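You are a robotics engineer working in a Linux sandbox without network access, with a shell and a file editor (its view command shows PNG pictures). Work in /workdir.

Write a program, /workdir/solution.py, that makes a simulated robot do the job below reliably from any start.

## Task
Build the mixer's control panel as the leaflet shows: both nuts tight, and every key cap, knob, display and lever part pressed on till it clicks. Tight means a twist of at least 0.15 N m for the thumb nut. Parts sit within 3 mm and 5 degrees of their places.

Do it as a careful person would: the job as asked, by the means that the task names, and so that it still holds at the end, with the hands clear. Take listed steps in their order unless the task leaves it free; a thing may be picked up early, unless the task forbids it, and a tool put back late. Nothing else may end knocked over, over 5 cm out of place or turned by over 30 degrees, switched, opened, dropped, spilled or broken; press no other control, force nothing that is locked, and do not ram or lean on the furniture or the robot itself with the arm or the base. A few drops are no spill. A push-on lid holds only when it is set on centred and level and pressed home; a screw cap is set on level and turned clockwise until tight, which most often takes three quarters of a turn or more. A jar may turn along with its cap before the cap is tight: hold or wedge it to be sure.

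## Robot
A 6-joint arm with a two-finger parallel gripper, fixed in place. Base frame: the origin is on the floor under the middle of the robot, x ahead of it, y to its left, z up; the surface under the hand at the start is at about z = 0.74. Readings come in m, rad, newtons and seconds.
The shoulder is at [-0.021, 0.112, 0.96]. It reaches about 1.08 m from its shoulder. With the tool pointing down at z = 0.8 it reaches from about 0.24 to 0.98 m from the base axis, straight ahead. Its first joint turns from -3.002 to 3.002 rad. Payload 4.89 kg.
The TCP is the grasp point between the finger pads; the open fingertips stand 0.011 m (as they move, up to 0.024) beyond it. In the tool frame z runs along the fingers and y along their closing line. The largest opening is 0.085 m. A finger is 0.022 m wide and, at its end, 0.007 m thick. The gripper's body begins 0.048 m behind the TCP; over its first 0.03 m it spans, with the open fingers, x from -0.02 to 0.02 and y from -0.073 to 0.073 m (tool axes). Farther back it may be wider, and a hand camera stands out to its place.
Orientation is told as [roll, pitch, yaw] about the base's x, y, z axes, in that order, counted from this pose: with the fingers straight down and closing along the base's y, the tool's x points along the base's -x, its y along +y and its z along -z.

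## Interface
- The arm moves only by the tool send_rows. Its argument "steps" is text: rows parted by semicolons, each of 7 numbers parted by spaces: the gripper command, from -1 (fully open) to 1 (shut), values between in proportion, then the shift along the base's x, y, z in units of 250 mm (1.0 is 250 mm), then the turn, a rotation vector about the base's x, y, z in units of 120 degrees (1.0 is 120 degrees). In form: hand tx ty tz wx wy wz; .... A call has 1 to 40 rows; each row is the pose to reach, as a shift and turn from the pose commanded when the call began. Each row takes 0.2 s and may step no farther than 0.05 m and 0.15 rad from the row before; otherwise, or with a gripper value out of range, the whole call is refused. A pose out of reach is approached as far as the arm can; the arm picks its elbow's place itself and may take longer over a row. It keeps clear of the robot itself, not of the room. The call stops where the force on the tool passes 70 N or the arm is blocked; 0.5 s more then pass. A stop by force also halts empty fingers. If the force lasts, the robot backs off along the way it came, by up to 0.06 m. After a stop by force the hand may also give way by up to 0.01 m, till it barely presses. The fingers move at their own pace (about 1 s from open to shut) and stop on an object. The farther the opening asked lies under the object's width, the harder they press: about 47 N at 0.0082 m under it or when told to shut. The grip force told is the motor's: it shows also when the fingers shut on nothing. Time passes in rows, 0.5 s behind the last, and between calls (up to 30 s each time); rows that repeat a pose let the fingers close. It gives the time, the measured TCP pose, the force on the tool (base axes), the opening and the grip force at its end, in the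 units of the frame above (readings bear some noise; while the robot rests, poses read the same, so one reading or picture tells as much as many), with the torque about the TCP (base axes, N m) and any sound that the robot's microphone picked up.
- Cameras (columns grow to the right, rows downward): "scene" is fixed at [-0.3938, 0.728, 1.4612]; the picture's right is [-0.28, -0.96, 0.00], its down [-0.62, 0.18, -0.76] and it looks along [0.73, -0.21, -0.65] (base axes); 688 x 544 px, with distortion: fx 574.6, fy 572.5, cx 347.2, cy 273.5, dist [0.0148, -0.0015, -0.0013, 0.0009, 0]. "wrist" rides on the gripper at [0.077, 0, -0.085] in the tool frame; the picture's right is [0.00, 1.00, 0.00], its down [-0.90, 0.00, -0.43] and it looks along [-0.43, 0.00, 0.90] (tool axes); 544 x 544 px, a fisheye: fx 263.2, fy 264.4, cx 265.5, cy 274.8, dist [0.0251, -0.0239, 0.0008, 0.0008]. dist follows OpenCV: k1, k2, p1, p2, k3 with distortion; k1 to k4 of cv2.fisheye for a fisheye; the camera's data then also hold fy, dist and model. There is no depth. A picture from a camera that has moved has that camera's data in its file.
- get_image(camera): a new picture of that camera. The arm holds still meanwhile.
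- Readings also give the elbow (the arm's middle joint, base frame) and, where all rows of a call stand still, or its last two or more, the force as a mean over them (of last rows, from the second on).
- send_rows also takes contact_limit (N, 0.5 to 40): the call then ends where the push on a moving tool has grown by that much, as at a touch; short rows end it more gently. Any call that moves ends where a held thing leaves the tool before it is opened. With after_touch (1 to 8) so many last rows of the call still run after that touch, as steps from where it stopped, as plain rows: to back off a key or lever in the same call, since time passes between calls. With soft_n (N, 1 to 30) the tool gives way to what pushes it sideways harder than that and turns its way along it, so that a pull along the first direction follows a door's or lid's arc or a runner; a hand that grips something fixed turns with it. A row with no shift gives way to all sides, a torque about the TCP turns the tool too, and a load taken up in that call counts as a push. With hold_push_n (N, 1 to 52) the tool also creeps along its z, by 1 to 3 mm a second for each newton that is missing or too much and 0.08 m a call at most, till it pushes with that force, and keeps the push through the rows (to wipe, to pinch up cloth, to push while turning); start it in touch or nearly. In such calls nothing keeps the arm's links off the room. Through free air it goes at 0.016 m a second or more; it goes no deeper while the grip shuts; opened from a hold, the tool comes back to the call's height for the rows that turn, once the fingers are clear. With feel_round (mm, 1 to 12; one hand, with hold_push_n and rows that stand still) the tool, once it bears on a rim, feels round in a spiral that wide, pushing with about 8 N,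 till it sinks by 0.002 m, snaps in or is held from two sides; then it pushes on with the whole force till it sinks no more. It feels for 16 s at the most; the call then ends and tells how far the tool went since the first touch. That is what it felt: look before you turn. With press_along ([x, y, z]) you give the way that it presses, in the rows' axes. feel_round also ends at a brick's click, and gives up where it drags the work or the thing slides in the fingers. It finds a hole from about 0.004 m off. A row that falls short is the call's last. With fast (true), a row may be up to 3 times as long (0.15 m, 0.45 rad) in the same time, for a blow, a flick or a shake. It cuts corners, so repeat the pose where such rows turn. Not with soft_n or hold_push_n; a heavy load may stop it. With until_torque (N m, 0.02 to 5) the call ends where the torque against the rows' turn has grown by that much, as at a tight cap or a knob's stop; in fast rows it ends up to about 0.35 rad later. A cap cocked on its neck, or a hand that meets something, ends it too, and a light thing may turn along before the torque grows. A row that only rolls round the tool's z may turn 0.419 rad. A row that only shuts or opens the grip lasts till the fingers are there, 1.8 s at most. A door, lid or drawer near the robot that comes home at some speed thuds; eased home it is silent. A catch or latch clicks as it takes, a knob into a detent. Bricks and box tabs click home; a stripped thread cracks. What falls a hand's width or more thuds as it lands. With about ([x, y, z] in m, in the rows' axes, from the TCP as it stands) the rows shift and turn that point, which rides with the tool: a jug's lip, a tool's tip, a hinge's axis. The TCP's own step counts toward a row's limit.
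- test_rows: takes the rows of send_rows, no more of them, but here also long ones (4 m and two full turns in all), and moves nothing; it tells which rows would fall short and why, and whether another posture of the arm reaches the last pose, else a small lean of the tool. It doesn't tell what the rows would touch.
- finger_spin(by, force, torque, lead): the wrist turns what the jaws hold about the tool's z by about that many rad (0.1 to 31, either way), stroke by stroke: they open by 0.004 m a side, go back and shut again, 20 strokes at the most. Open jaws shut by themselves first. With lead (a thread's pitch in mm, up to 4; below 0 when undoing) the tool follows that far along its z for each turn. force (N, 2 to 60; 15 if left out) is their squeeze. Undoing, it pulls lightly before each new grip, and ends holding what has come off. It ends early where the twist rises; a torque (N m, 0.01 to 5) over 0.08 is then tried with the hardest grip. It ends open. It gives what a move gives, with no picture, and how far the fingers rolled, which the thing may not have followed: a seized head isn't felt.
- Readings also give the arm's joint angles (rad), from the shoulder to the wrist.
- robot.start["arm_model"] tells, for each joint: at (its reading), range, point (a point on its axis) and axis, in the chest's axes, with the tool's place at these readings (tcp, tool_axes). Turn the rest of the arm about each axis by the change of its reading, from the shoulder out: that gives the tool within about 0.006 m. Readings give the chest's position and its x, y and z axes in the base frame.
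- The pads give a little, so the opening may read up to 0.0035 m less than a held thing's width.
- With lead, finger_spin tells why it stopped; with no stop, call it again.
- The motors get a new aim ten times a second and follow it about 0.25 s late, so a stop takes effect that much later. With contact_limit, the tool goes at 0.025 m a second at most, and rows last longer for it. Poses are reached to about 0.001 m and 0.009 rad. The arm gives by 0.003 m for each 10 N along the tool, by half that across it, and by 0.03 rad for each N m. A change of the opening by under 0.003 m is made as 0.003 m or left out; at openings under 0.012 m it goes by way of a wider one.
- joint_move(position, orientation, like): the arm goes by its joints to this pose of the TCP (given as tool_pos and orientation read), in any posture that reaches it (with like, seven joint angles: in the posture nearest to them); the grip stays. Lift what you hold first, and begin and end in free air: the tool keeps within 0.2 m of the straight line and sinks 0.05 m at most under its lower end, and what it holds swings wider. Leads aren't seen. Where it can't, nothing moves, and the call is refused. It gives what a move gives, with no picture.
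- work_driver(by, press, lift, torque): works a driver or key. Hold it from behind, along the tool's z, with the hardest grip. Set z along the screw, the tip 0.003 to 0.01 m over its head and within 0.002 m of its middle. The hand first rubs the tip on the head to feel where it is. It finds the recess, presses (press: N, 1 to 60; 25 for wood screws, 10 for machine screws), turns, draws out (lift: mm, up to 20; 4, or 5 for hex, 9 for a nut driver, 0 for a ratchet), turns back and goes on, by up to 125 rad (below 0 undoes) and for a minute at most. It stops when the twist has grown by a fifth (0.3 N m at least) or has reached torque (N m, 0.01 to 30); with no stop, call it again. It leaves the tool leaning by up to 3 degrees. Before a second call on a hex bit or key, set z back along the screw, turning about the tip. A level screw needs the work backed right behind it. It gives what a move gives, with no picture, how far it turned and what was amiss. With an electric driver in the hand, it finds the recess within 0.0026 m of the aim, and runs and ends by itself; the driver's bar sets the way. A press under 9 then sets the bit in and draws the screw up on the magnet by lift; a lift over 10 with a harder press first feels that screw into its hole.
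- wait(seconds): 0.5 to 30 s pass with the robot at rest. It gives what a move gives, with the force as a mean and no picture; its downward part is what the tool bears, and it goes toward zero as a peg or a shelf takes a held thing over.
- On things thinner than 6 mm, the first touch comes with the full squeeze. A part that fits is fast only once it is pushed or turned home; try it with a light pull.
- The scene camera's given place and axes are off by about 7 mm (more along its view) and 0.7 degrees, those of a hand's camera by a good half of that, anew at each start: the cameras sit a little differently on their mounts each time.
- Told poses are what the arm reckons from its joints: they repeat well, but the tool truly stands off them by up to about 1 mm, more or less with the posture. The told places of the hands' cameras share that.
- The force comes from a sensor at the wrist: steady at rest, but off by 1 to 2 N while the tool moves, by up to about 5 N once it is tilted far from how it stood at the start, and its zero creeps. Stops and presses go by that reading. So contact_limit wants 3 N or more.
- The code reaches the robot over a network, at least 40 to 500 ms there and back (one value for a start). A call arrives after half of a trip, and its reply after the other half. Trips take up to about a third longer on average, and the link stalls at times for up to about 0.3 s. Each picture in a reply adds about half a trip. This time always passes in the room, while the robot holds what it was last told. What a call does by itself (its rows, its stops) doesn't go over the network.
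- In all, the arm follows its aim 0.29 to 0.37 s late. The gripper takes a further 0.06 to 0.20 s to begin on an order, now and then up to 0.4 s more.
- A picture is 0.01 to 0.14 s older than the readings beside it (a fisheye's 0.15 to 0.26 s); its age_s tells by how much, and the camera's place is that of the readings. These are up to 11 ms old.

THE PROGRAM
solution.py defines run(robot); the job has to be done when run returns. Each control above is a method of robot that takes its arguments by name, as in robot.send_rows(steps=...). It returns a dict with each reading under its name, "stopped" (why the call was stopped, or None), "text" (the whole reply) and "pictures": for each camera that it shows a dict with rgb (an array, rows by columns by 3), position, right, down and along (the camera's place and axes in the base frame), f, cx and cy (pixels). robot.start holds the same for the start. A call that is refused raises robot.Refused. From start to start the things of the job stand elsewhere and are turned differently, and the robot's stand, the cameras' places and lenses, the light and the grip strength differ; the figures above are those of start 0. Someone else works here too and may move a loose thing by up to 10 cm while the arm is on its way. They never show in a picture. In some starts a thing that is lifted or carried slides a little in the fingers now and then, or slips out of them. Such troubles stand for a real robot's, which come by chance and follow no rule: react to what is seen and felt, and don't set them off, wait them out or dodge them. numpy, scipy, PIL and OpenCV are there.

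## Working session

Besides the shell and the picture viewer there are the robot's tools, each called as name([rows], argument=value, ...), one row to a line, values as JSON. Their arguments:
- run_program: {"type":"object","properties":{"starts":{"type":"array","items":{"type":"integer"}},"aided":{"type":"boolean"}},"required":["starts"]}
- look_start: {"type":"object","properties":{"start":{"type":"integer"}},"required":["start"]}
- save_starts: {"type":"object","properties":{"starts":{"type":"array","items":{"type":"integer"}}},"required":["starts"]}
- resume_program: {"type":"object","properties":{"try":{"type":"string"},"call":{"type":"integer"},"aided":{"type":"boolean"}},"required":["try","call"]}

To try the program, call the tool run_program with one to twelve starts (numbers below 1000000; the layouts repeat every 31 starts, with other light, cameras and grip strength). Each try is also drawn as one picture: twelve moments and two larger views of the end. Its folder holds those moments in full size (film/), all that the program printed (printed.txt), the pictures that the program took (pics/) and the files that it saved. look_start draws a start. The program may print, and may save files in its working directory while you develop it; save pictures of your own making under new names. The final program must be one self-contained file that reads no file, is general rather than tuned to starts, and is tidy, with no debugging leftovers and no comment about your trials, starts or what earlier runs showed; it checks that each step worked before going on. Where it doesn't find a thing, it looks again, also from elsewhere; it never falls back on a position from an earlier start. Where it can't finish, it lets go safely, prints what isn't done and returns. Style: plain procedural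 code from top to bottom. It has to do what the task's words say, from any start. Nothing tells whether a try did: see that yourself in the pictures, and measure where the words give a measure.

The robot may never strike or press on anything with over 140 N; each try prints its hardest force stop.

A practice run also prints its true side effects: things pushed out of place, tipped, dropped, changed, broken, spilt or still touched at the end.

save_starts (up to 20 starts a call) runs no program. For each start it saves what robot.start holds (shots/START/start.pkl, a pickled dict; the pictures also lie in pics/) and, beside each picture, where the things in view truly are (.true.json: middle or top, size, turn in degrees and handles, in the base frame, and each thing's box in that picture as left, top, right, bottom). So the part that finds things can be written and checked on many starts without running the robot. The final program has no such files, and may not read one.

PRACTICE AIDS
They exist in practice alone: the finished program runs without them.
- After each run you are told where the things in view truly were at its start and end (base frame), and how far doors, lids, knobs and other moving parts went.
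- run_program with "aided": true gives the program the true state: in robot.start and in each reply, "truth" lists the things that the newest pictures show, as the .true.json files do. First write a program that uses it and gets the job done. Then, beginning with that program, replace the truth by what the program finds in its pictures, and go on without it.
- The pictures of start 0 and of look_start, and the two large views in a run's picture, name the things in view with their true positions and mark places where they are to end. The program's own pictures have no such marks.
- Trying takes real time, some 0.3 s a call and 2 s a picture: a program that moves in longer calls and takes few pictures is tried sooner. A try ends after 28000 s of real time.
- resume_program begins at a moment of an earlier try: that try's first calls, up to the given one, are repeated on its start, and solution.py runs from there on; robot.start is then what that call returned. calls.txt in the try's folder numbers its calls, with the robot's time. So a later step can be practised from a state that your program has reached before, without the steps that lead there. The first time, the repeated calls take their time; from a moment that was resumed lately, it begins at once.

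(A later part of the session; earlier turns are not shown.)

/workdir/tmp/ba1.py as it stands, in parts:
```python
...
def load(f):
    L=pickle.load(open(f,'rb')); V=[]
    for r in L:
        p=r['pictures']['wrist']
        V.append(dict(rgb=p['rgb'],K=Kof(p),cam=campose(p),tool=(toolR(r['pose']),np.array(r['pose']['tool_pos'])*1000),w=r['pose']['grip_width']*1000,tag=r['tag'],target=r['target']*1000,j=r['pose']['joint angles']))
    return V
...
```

```bash
cd /workdir && cat > dev/events.py <<'E'
import sys, glob, json, numpy as np
# prints the calls between pictures and each picture's camera place, per step that was not the plain three pictures
for d in sorted(glob.glob(sys.argv[1])):
    fs = sorted(glob.glob(d + '/pics/*_wrist.json'))
    js = [json.load(open(f)) for f in fs]
    calls = [l.split() for l in open(d + '/calls.txt')]
    shots = [0] + [int(c[0]) for c in calls if c[3] == 'get_image']
    P = np.array([j['position'] for j in js]) * 1000
    A = np.array([j['along'] for j in js]); R = np.array([j['right'] for j in js])
    yaw = np.degrees(np.arctan2(R[:, 1], R[:, 0]))
    last = P[-2:]; mid = last.mean(0)
    isp = np.array([min(np.linalg.norm(p - last, axis=1)) < 12 for p in P])
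    s = ''
    for i in range(1, len(P)):
        n = shots[i] - shots[i - 1] - 1 if len(shots) == len(P) else -1
        near = np.linalg.norm(P[i, :2] - mid[:2]) < 190 and P[i, 2] < mid[2] - 20
        tag = 'P' if isp[i] else ('s' if near else 'l')
        s += ' %s%s(%d)' % (tag, fs[i][-14:-11], n) if tag != 'P' or not isp[i - 1] else '|'
    print(d, len(shots), len(P)); print(s, '\n')
E
python3 dev/events.py 'runs/030_start309'; for s in 321 323 324 326 328 330 332; do python3 dev/events.py runs/031_start$s; done
```

```text
runs/030_start309 140 140
 l002(1) l005(1) l007(1) l010(1) l012(1) l015(1) l017(1) l020(1) l022(1) l025(1) l027(1) l030(1) l033(1) l035(1) s038(1) s040(1) l048(5) s050(1) s051(0) s054(1) s061(5) l066(3) P068(1)| l073(1) l082(6) l084(1) P096(7)| s100(1) s108(6) s110(1) P121(7)| l125(1) s133(6) s135(1) P143(6)| s147(1) s154(6) s156(1) P164(6)| l168(1) s175(6) s177(1) P184(5)| l188(1) s195(6) s197(1) P205(6)| l209(1) s216(6) s218(1) P226(6)| l230(1) s237(6) s239(1) P246(5)| l250(1) l259(8) l261(1) P264(1)| l268(1) s270(1) s272(1) l274(1) l276(1) s284(6) s286(1) P293(6)| s297(1) s299(1) s301(1) s303(1) s305(1) s313(6) s315(1) P321(5)| l325(1) s332(6) s334(1) P341(5)| s345(1) s352(6) s354(1) P362(6)| l366(1) s373(6) s375(1) P382(6)| l386(1) s394(6) s396(1) P406(9)| s410(1) s417(6) s420(1) P427(6)| l431(1) l438(6) l444(5) s452(6) s454(1) P462(7)| l466(1) l473(6) l480(5) l488(7) P494(5)| l498(1) s500(1) s502(1) l504(1) l506(1) s514(6) s516(1) P523(6)| l527(1) l534(6) s536(1) P543(6)| 

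runs/031_start321 138 138
 l002(1) l005(1) l008(1) l010(1) l013(1) l015(1) l018(1) l021(1) l023(1) l026(1) l028(1) l031(1) l034(1) l036(1) l039(1) l043(2) l047(2) l050(1) l052(1) l055(1) l057(1) l060(1) l062(1) l066(2) l069(1) l071(1) l075(2) l082(5) l086(2) l087(0) s089(1) s095(4) l100(3) P102(1)| l106(1) s115(6) s117(1) P129(7)| l133(1) s140(6) s143(1) P154(7)| l158(1) s166(6) s168(1) P175(6)| l180(1) s187(6) s189(1) P196(6)| l201(1) s208(6) s210(1) P217(6)| l222(1) s230(7) s232(1) P239(6)| l244(1) s251(6) s253(1) P260(6)| l265(1) s272(6) s274(1) P281(6)| s285(1) s293(6) s299(5) s306(6) s308(1) P316(6)| l320(1) l328(7) l334(5) l337(1) s339(1) l341(1) l343(1) s350(6) s352(1) P359(6)| s364(1) s371(6) s373(1) P380(6)| s384(1) s391(6) s393(1) P400(5)| s404(1) s411(6) s417(5) s425(6) s427(1) P435(7)| l439(1) s446(6) s448(1) P457(7)| l461(1) s468(6) s470(1) P477(6)| l481(1) s490(7) s492(1) P501(8)| l505(1) l512(6) l518(5) s526(6) s528(1) P538(9)| l542(1) l549(6) s551(1) P559(6)| 

runs/031_start323 138 138
 l002(1) l005(1) l007(1) l010(1) l012(1) l015(1) l017(1) l020(1) l022(1) l025(1) l027(1) l030(1) l033(1) l035(1) s038(1) l040(1) l048(5) s051(1) s052(0) s055(1) s058(1) l062(3) P065(1)| l069(1) s078(6) s080(1) P092(7)| l096(1) s104(6) s106(1) P118(8)| s123(1) s130(6) s132(1) P140(6)| s144(1) s151(6) s153(1) P162(7)| l166(1) l176(8) l178(1) P180(1)| l184(1) l186(1) l188(1) l190(1) l193(1) l201(7) l207(5) l210(1) l212(1) l214(1) l216(1) s223(6) s225(1) P233(6)| s237(1) l239(1) s241(1) s243(1) s245(1) s253(6) s255(1) P262(6)| l266(1) s273(6) s275(1) P283(6)| l287(1) s294(6) s296(1) P303(5)| l307(1) s314(6) s316(1) P322(5)| s326(1) s334(6) s336(1) P343(6)| l347(1) s355(6) s357(1) P363(5)| l367(1) s374(6) s376(1) P384(6)| l388(1) s395(6) s397(1) P403(5)| s407(1) s415(6) s417(1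) P426(8)| l430(1) s437(6) s439(1) P448(7)| l452(1) s459(6) s461(1) P470(8)| l474(1) l482(6) l488(5) l495(6) s501(5) s508(6) s511(1) P519(7)| l523(1) l530(6) s532(1) P540(7)| 

runs/031_start324 176 176
 l002(1) l005(1) l007(1) l010(1) l012(1) l015(1) l017(1) l020(1) l022(1) l025(1) l027(1) l030(1) l033(1) l035(1) s038(1) l042(2) l049(5) s053(2) s054(0) s056(1) s060(2) l065(3) P067(1)| l072(1) s081(6) s083(1) P095(7)| l099(1) l107(6) l113(5) s121(6) s123(1) P134(7)| s138(1) s147(7) s149(1) P158(7)| s162(1) s169(6) s171(1) P178(5)| l182(1) s189(6) s191(1) P199(6)| s203(1) s210(6) s212(1) P219(5)| l223(1) s230(6) s232(1) P240(6)| l244(1) s251(6) s253(1) P262(7)| l266(1) s273(6) s275(1) P282(5)| l286(1) l293(6) l299(5) s307(6) s309(1) P316(6)| s320(1) s327(6) s334(5) s341(6) s343(1) P350(6)| l354(1) l364(8) l366(1) P368(1)| s372(1) s374(1) s376(1) l378(1) l380(1) l390(8) l392(1) P394(1)| l398(1) s400(1) s402(1) l404(1) l406(1) l415(7) l421(5) s423(1) s425(1) l427(1) l429(1) l437(7) l444(5) s446(1) s448(1) l450(1) l452(1) l462(9) l464(1) P467(1)| s471(1) s474(2) s476(1) l478(1) l480(1) l488(7) l494(5) s497(1) s499(1) l501(1) l503(1) l510(6) l516(5) s518(1) s520(1) l522(1) l524(1) s532(6) s534(1) P541(6)| l545(1) s552(6) s554(1) P561(6)| l566(1) s573(6) s575(1) P582(6)| s586(1) s593(6) s599(5) s606(6) s609(1) P618(8)| l622(1) s629(6) s631(1) P640(8)| l644(1) l652(6) l658(5) s665(6) s667(1) P675(7)| l679(1) l686(6) s689(1) P697(7)| 

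runs/031_start326 150 150
 l002(1) l005(1) l007(1) l010(1) l012(1) l015(1) l017(1) l020(1) l022(1) l025(1) l027(1) l030(1) l032(1) l035(1) l037(1) s040(1) s042(1) l045(1) l047(1) l050(1) l052(1) l055(1) l057(1) l060(1) l064(2) l067(1) s069(1) l071(1) l081(7) l083(1) l086(1) l088(1) s090(1) l093(1) l099(5) s102(1) s103(0) s105(1) s111(4) l115(3) P117(1)| l122(1) s130(6) s132(1) P145(7)| l149(1) s156(6) s158(1) P171(8)| l175(1) s183(6) s185(1) P191(5)| l195(1) s203(6) s205(1) P212(6)| l216(1) l225(7) l227(1) P229(1)| l233(1) l235(1) l238(1) l240(1) l242(1) s249(6) s251(1) P259(6)| s263(1) l265(1) s267(1) s269(1) l271(1) s279(6) s281(1) P288(6)| l292(1) s299(6) s301(1) P309(6)| l313(1) s320(6) s322(1) P331(7)| l335(1) s342(6) s344(1) P351(6)| l356(1) s363(6) s365(1) P372(6)| l376(1) s384(6) s386(1) P393(6)| l397(1) s404(6) s406(1) P414(6)| l418(1) s425(6) s427(1) P434(6)| l438(1) s446(6) s448(1) P455(6)| l459(1) s466(6) s468(1) P476(6)| l480(1) s487(6) s489(1) P497(7)| s501(1) l510(7) s516(5) s523(6) s525(1) P533(7)| l538(1) l545(6) l551(5) l558(6) s560(1) P568(7)| 

runs/031_start328 154 154
 l002(1) l005(1) l007(1) l010(1) l012(1) l015(1) l017(1) l020(1) l022(1) l025(1) l027(1) l030(1) l033(1) l036(1) s038(1) l041(1) l048(5) s051(1) s052(0) s054(1) s062(5) l067(3) P069(1)| l074(1) s082(6) s085(1) P097(7)| s101(1) s109(6) s111(1) P123(8)| l128(1) s135(6) s137(1) P145(6)| l149(1) s156(6) s158(1) P165(5)| l169(1) s177(6) s179(1) P185(5)| s189(1) l197(6) s203(5) l212(8) l215(1) P217(1)| l221(1) l223(1) l225(1) s227(1) s229(1) l238(7) l244(5) l246(1) l249(1) s251(1) s253(1) l260(6) s266(5) l269(1) l271(1) s273(1) s275(1) s282(6) s284(1) P292(6)| l296(1) s303(6) s305(1) P313(6)| l317(1) s324(6) s326(1) P333(6)| l337(1) s345(6) s347(1) P354(6)| l358(1) l365(6) l372(5) s379(6) s381(1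) P388(6)| l392(1) s400(6) s402(1) P408(5)| l412(1) s419(6) s421(1) P430(7)| l434(1) s441(6) s443(1) l446(2) P453(5)| s457(1) s459(1) l461(1) l463(1) s465(1) s472(6) s474(1) P482(6)| s486(1) s493(6) s495(1) P503(7)| s507(1) s514(6) s516(1) P527(9)| l531(1) s538(6) s540(1) P554(12)| s558(1) s565(6) l571(5) l578(6) l584(5) s592(6) s594(1) P603(8)| l607(1) l614(6) s616(1) P624(6)| 

runs/031_start330 143 143
 l002(1) l005(1) l007(1) l010(1) l012(1) l015(1) l017(1) l020(1) l022(1) l025(1) l027(1) l030(1) l032(1) l035(1) l037(1) s040(1) l042(1) l045(1) l047(1) l050(1) l052(1) l055(1) l057(1) l060(1) l064(2) l067(1) s069(1) l071(1) l078(5) s081(1) s082(0) s084(1) s091(5) l095(3) P097(1)| l102(1) s110(6) s112(1) P125(7)| l129(1) s136(6) s138(1) P151(8)| l155(1) s163(6) s165(1) P172(6)| l177(1) s184(6) s186(1) P193(6)| l198(1) s205(6) s207(1) P214(6)| l219(1) s226(6) s228(1) P237(7)| l241(1) s248(6) s250(1) P257(6)| l262(1) s269(6) s271(1) P277(5)| l281(1) l289(6) l295(5) s302(6) s304(1) P311(5)| l315(1) l322(6) l328(5) s335(6) s338(1) P345(6)| s349(1) s356(6) s358(1) P366(6)| l370(1) s377(6) s379(1) P385(5)| l389(1) s397(6) s399(1) P405(5)| l409(1) s416(6) s418(1) P425(5)| s429(1) s436(6) s438(1) P445(6)| l449(1) s457(6) s459(1) P473(13)| s477(1) s485(6) s492(6) l494(1) s496(1) s498(1) l500(1) l508(7) s515(5) l517(1) s519(1) s521(1) l523(1) s530(6) s532(1) P541(8)| l546(1) l553(6) s555(1) P562(6)| 

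runs/031_start332 166 166
 l002(1) l005(1) l007(1) l010(1) l012(1) l015(1) l017(1) l020(1) l022(1) l025(1) l027(1) l030(1) l032(1) l035(1) l038(1) s040(1) l044(2) l052(5) s056(2) s057(0) s059(1) s067(5) P072(3)|| l079(1) s088(6) s090(1) P104(8)| s108(1) l116(6) l118(1) P131(8)| l135(1) s142(6) s145(1) P151(5)| l155(1) s163(6) s165(1) P172(6)| l176(1) s184(6) s186(1) P192(5)| l196(1) s204(6) s206(1) s211(4) P218(5)| s222(1) l224(1) l226(1) s228(1) s230(1) P239(7)| s243(1) s245(1) l247(1) l249(1) s251(1) s253(1) s261(6) s263(1) P269(5)| l273(1) s281(6) s283(1) P290(6)| l294(1) s301(6) s303(1) P310(5)| s314(1) s321(6) s323(1) P331(6)| s335(1) l342(6) s348(5) s356(6) s358(1) P365(6)| s369(1) s376(6) s378(1) P386(6)| l390(1) s397(6) s399(1) P406(6)| l410(1) s418(6) s420(1) P427(6)| l431(1) s438(6) s440(1) s443(2) P450(5)| s454(1) s456(1) s458(1) l460(1) l462(1) s469(6) s476(5) s478(1) s480(1) l482(1) l484(1) s491(6) s493(1) P501(7)| s506(1) l508(1) l510(1) s512(1) s514(1) s521(6) s523(1) P531(7)| l535(1) s543(6) s545(1) P554(8)| s558(1) s565(6) s571(5) s580(7) P586(5)| s590(1) l592(1) l594(1) s596(1) s598(1) s605(6) s607(1) P618(9)| l622(1) l629(6) s631(1) P640(8)| 
```

```bash
cd /workdir && python3 - <<'E'
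import cv2, numpy as np
rows=[(323,[166,176,178,193]),(324,[354,364,366,380]),(324,[390,392,452,462]),(326,[71,81,83,93]),(326,[216,225,227,242]),(328,[197,203,212,215]),
      (328,[441,443,446,465]),(332,[204,206,211,230]),(332,[230,243,253,261]),(332,[438,440,443,462]),(332,[565,571,580,598]),(330,[477,485,492,500])]
def tile(s,n):
    im=cv2.imread('runs/031_start%d/pics/%03d_wrist.png'%(s,n)); im=cv2.resize(im,(400,400),interpolation=cv2.INTER_AREA)
    cv2.putText(im,'%d:%d'%(s,n),(5,20),0,0.7,(0,255,255),2); return im
for k in range(3):
    cv2.imwrite('tmp/ev%d.png'%k,np.vstack([np.hstack([tile(s,n) for n in ns]) for s,ns in rows[4*k:4*k+4]]))
E
```

```text
(no output)
```

View /workdir/tmp/ev0.png

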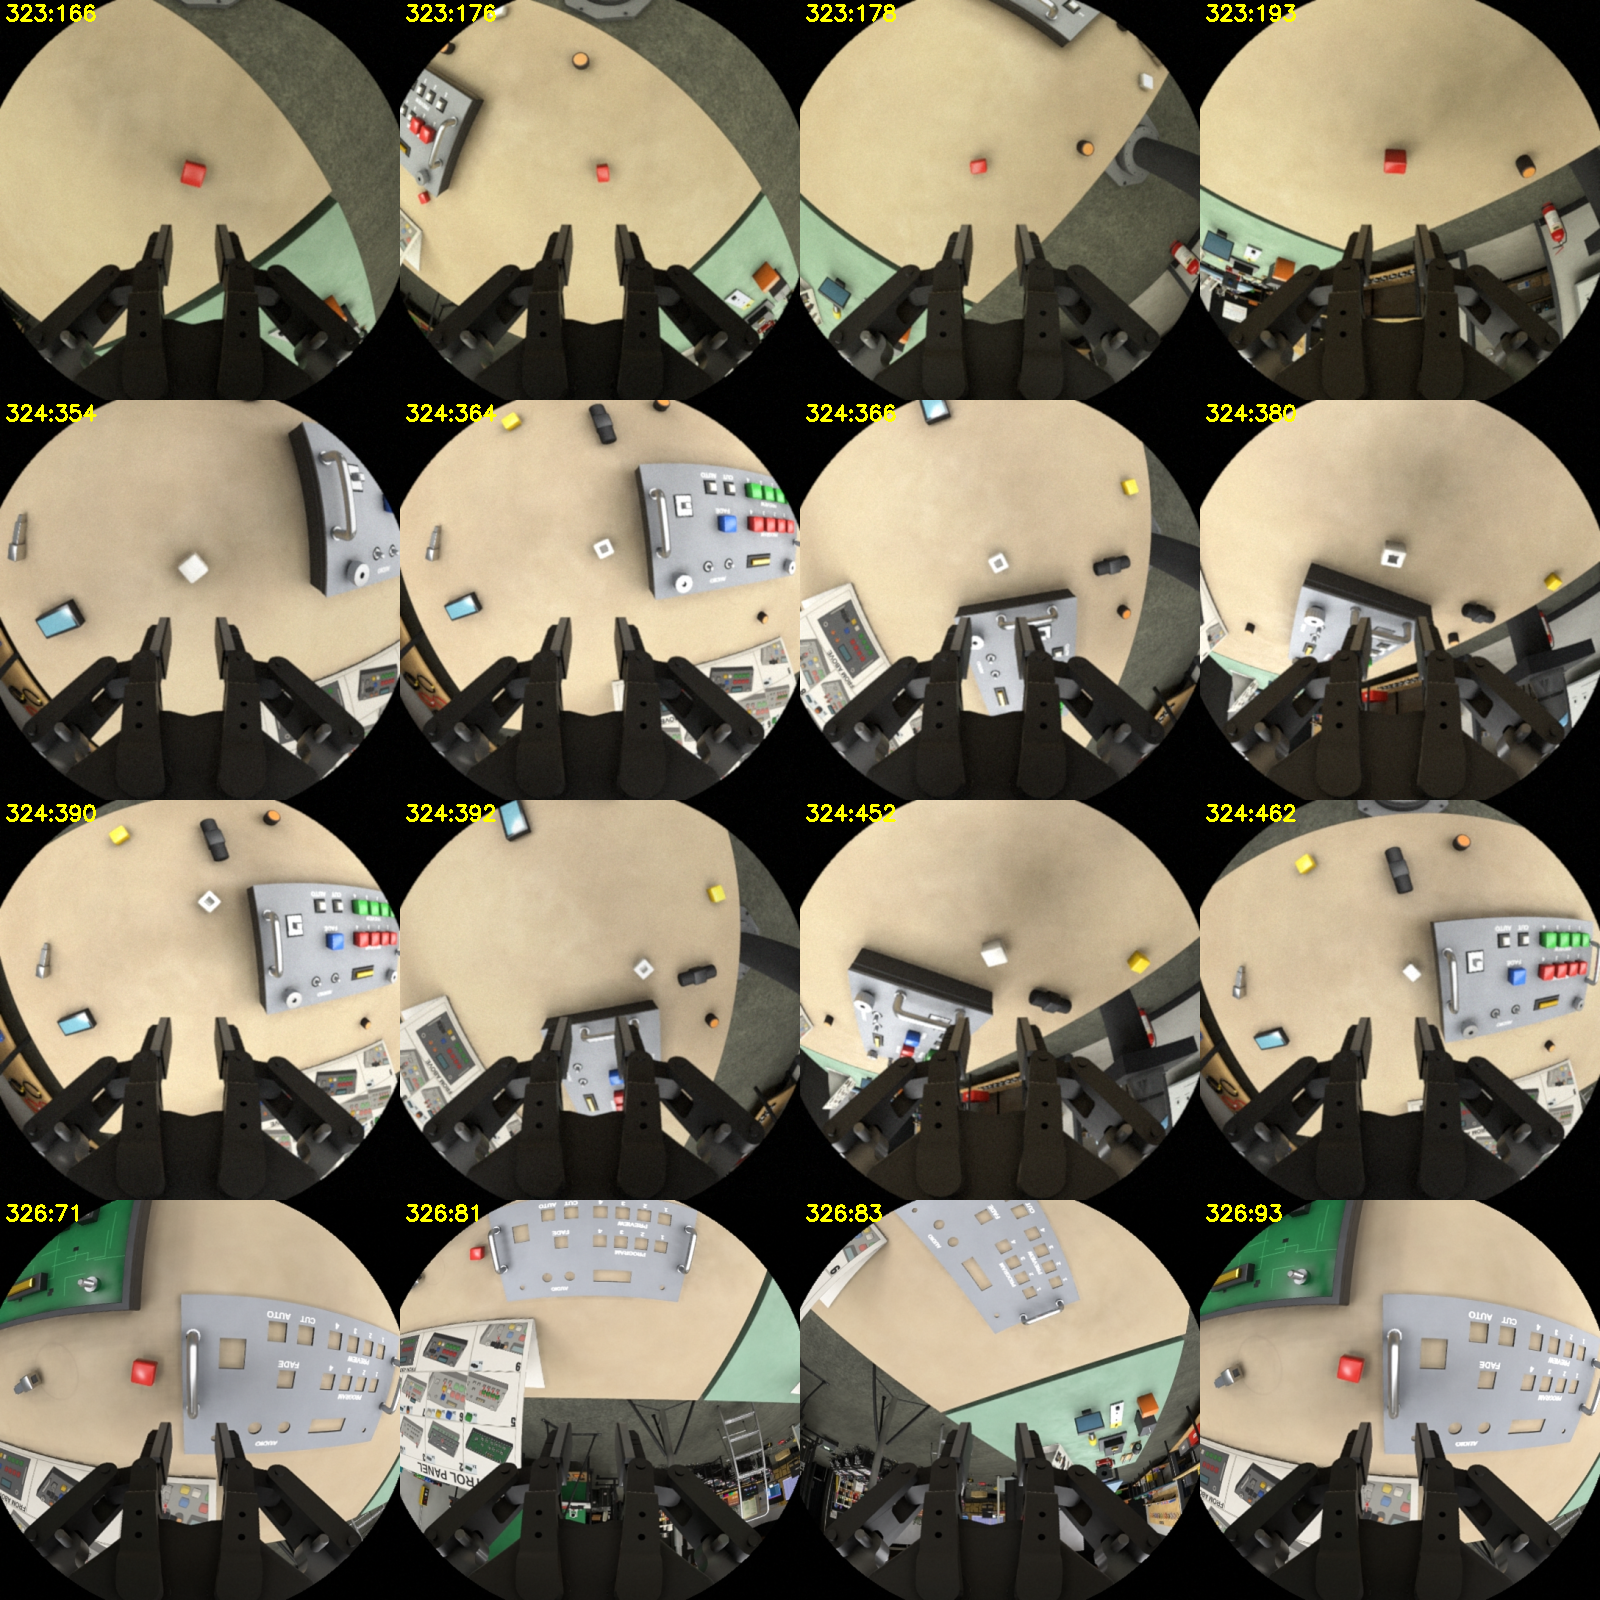

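View /workdir/tmp/ev1.png

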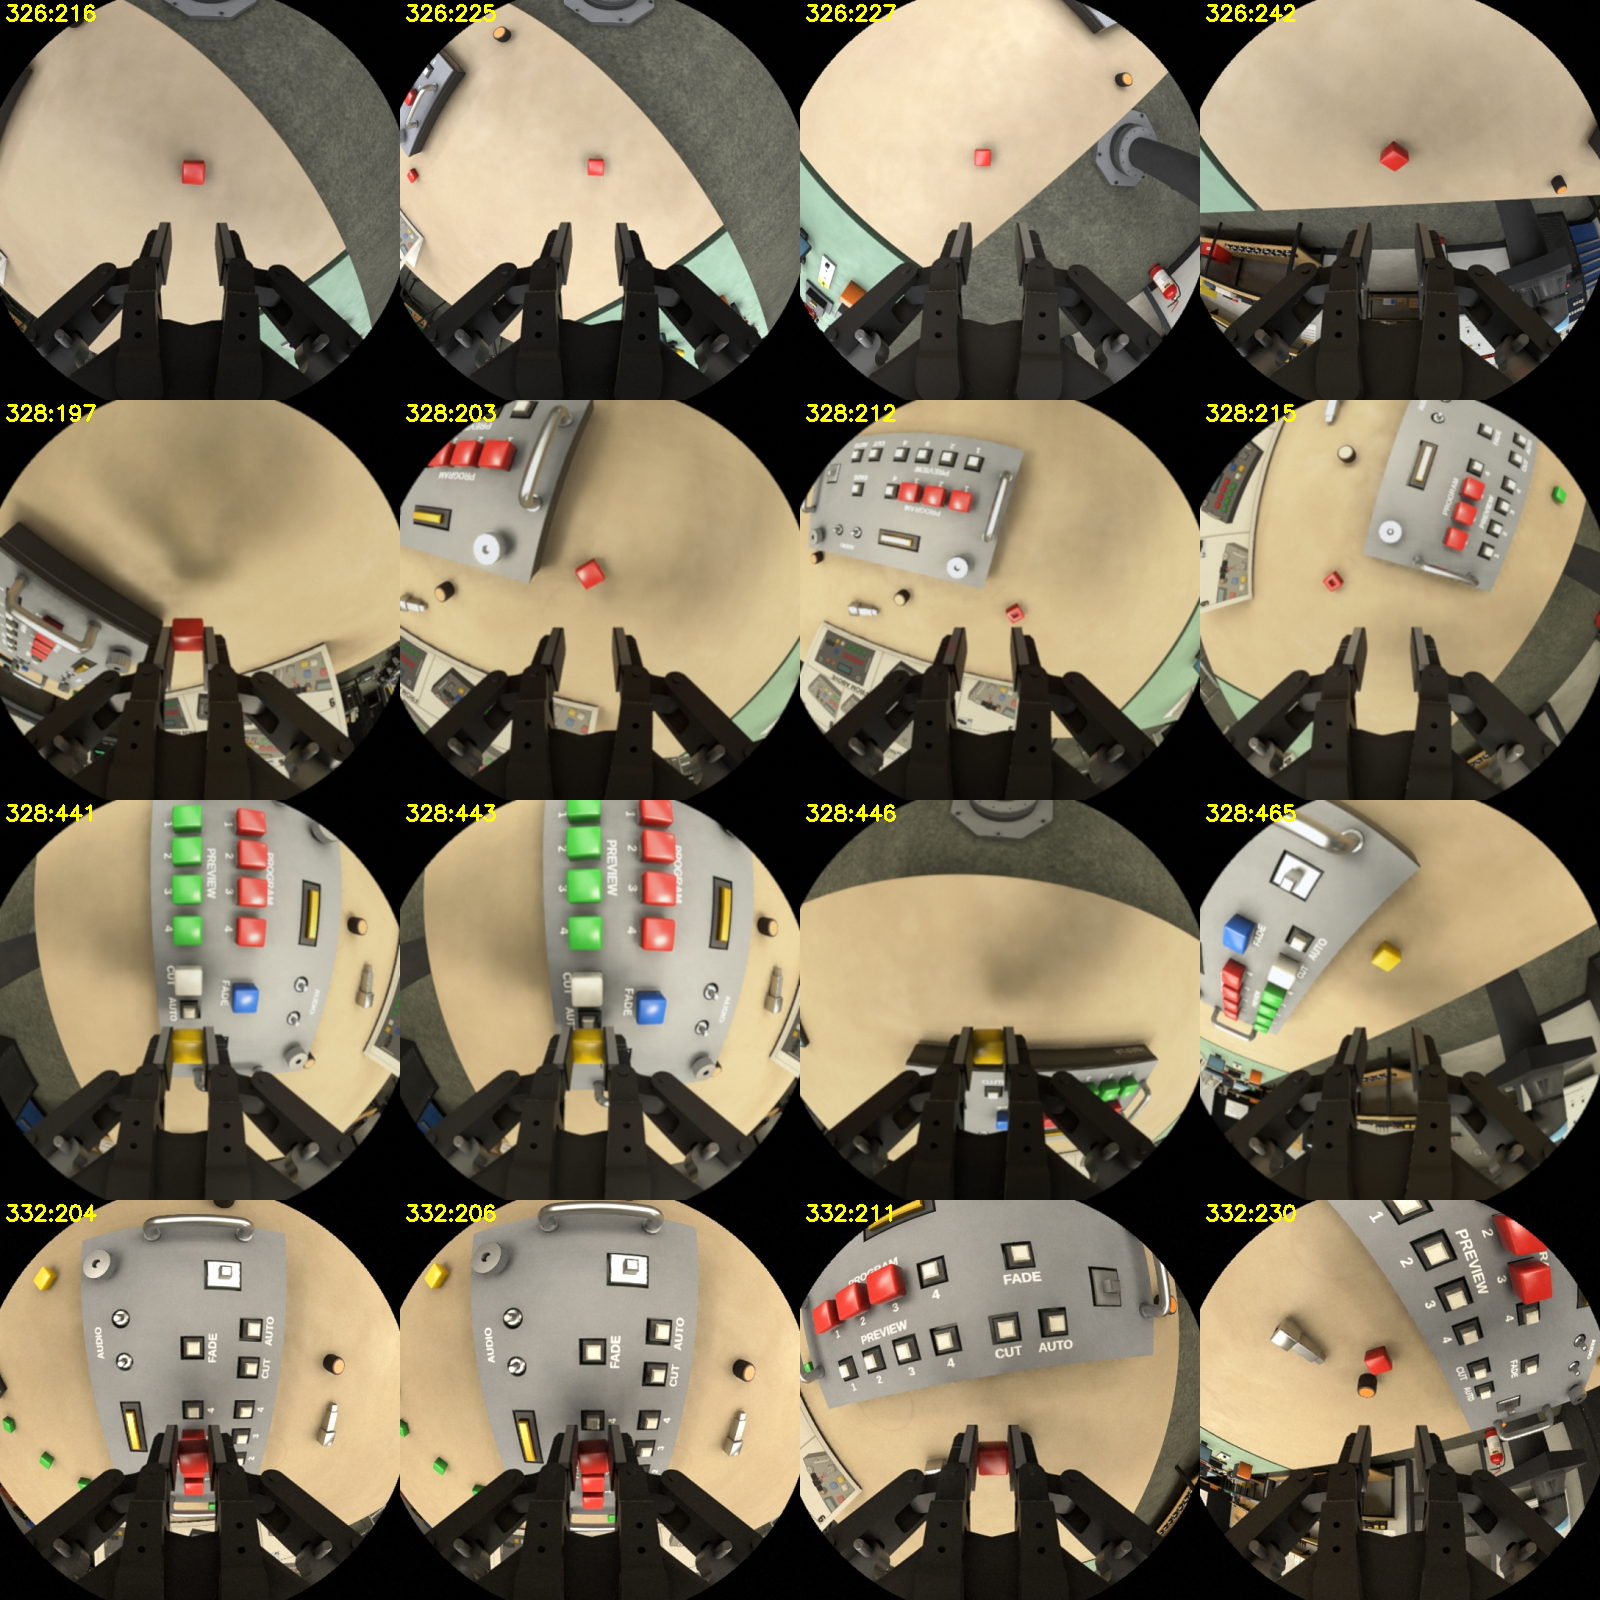

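View /workdir/tmp/ev2.png

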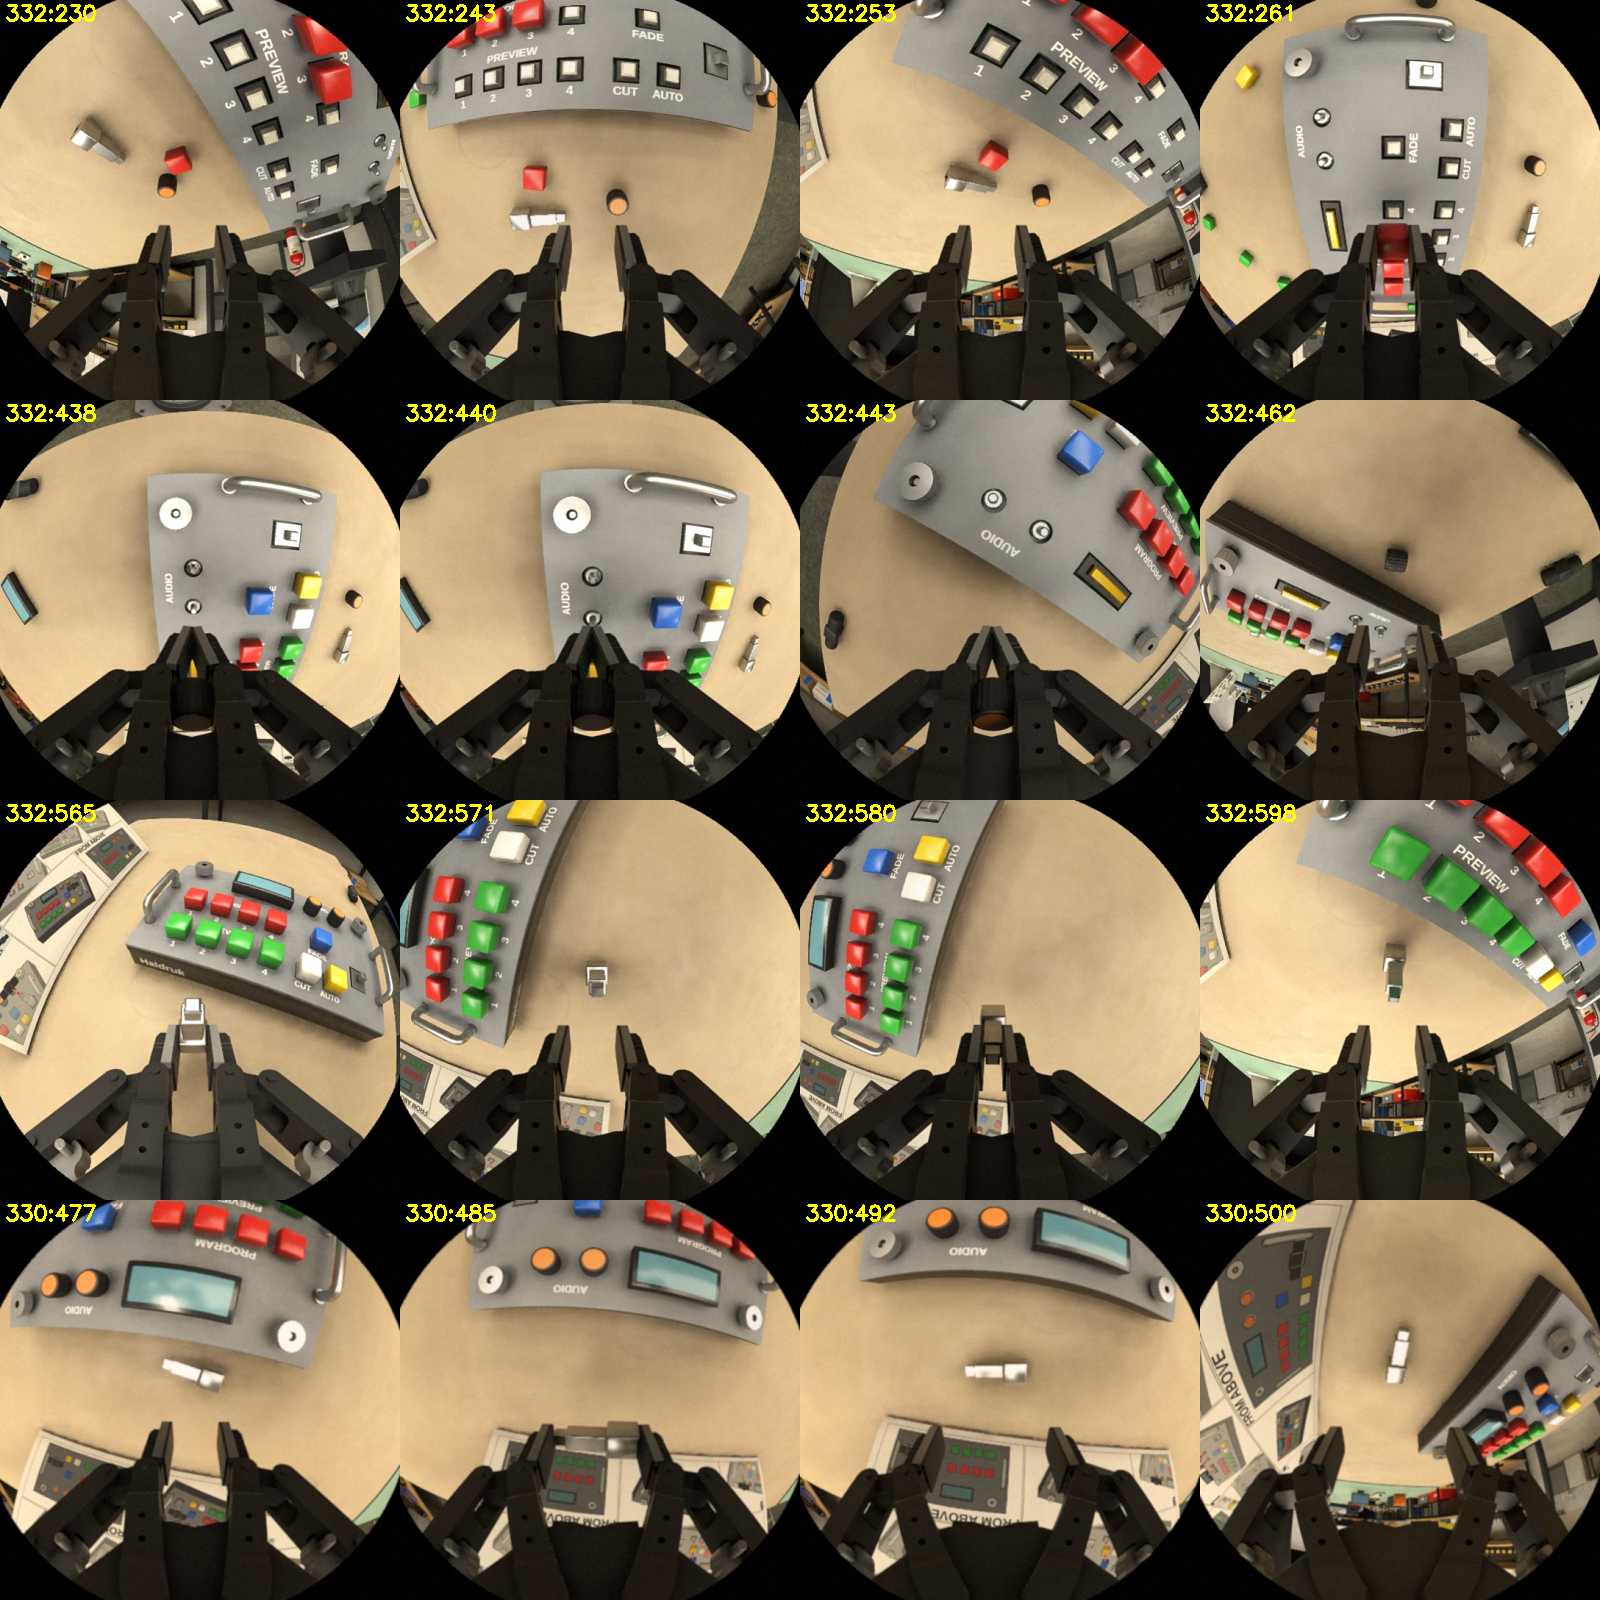

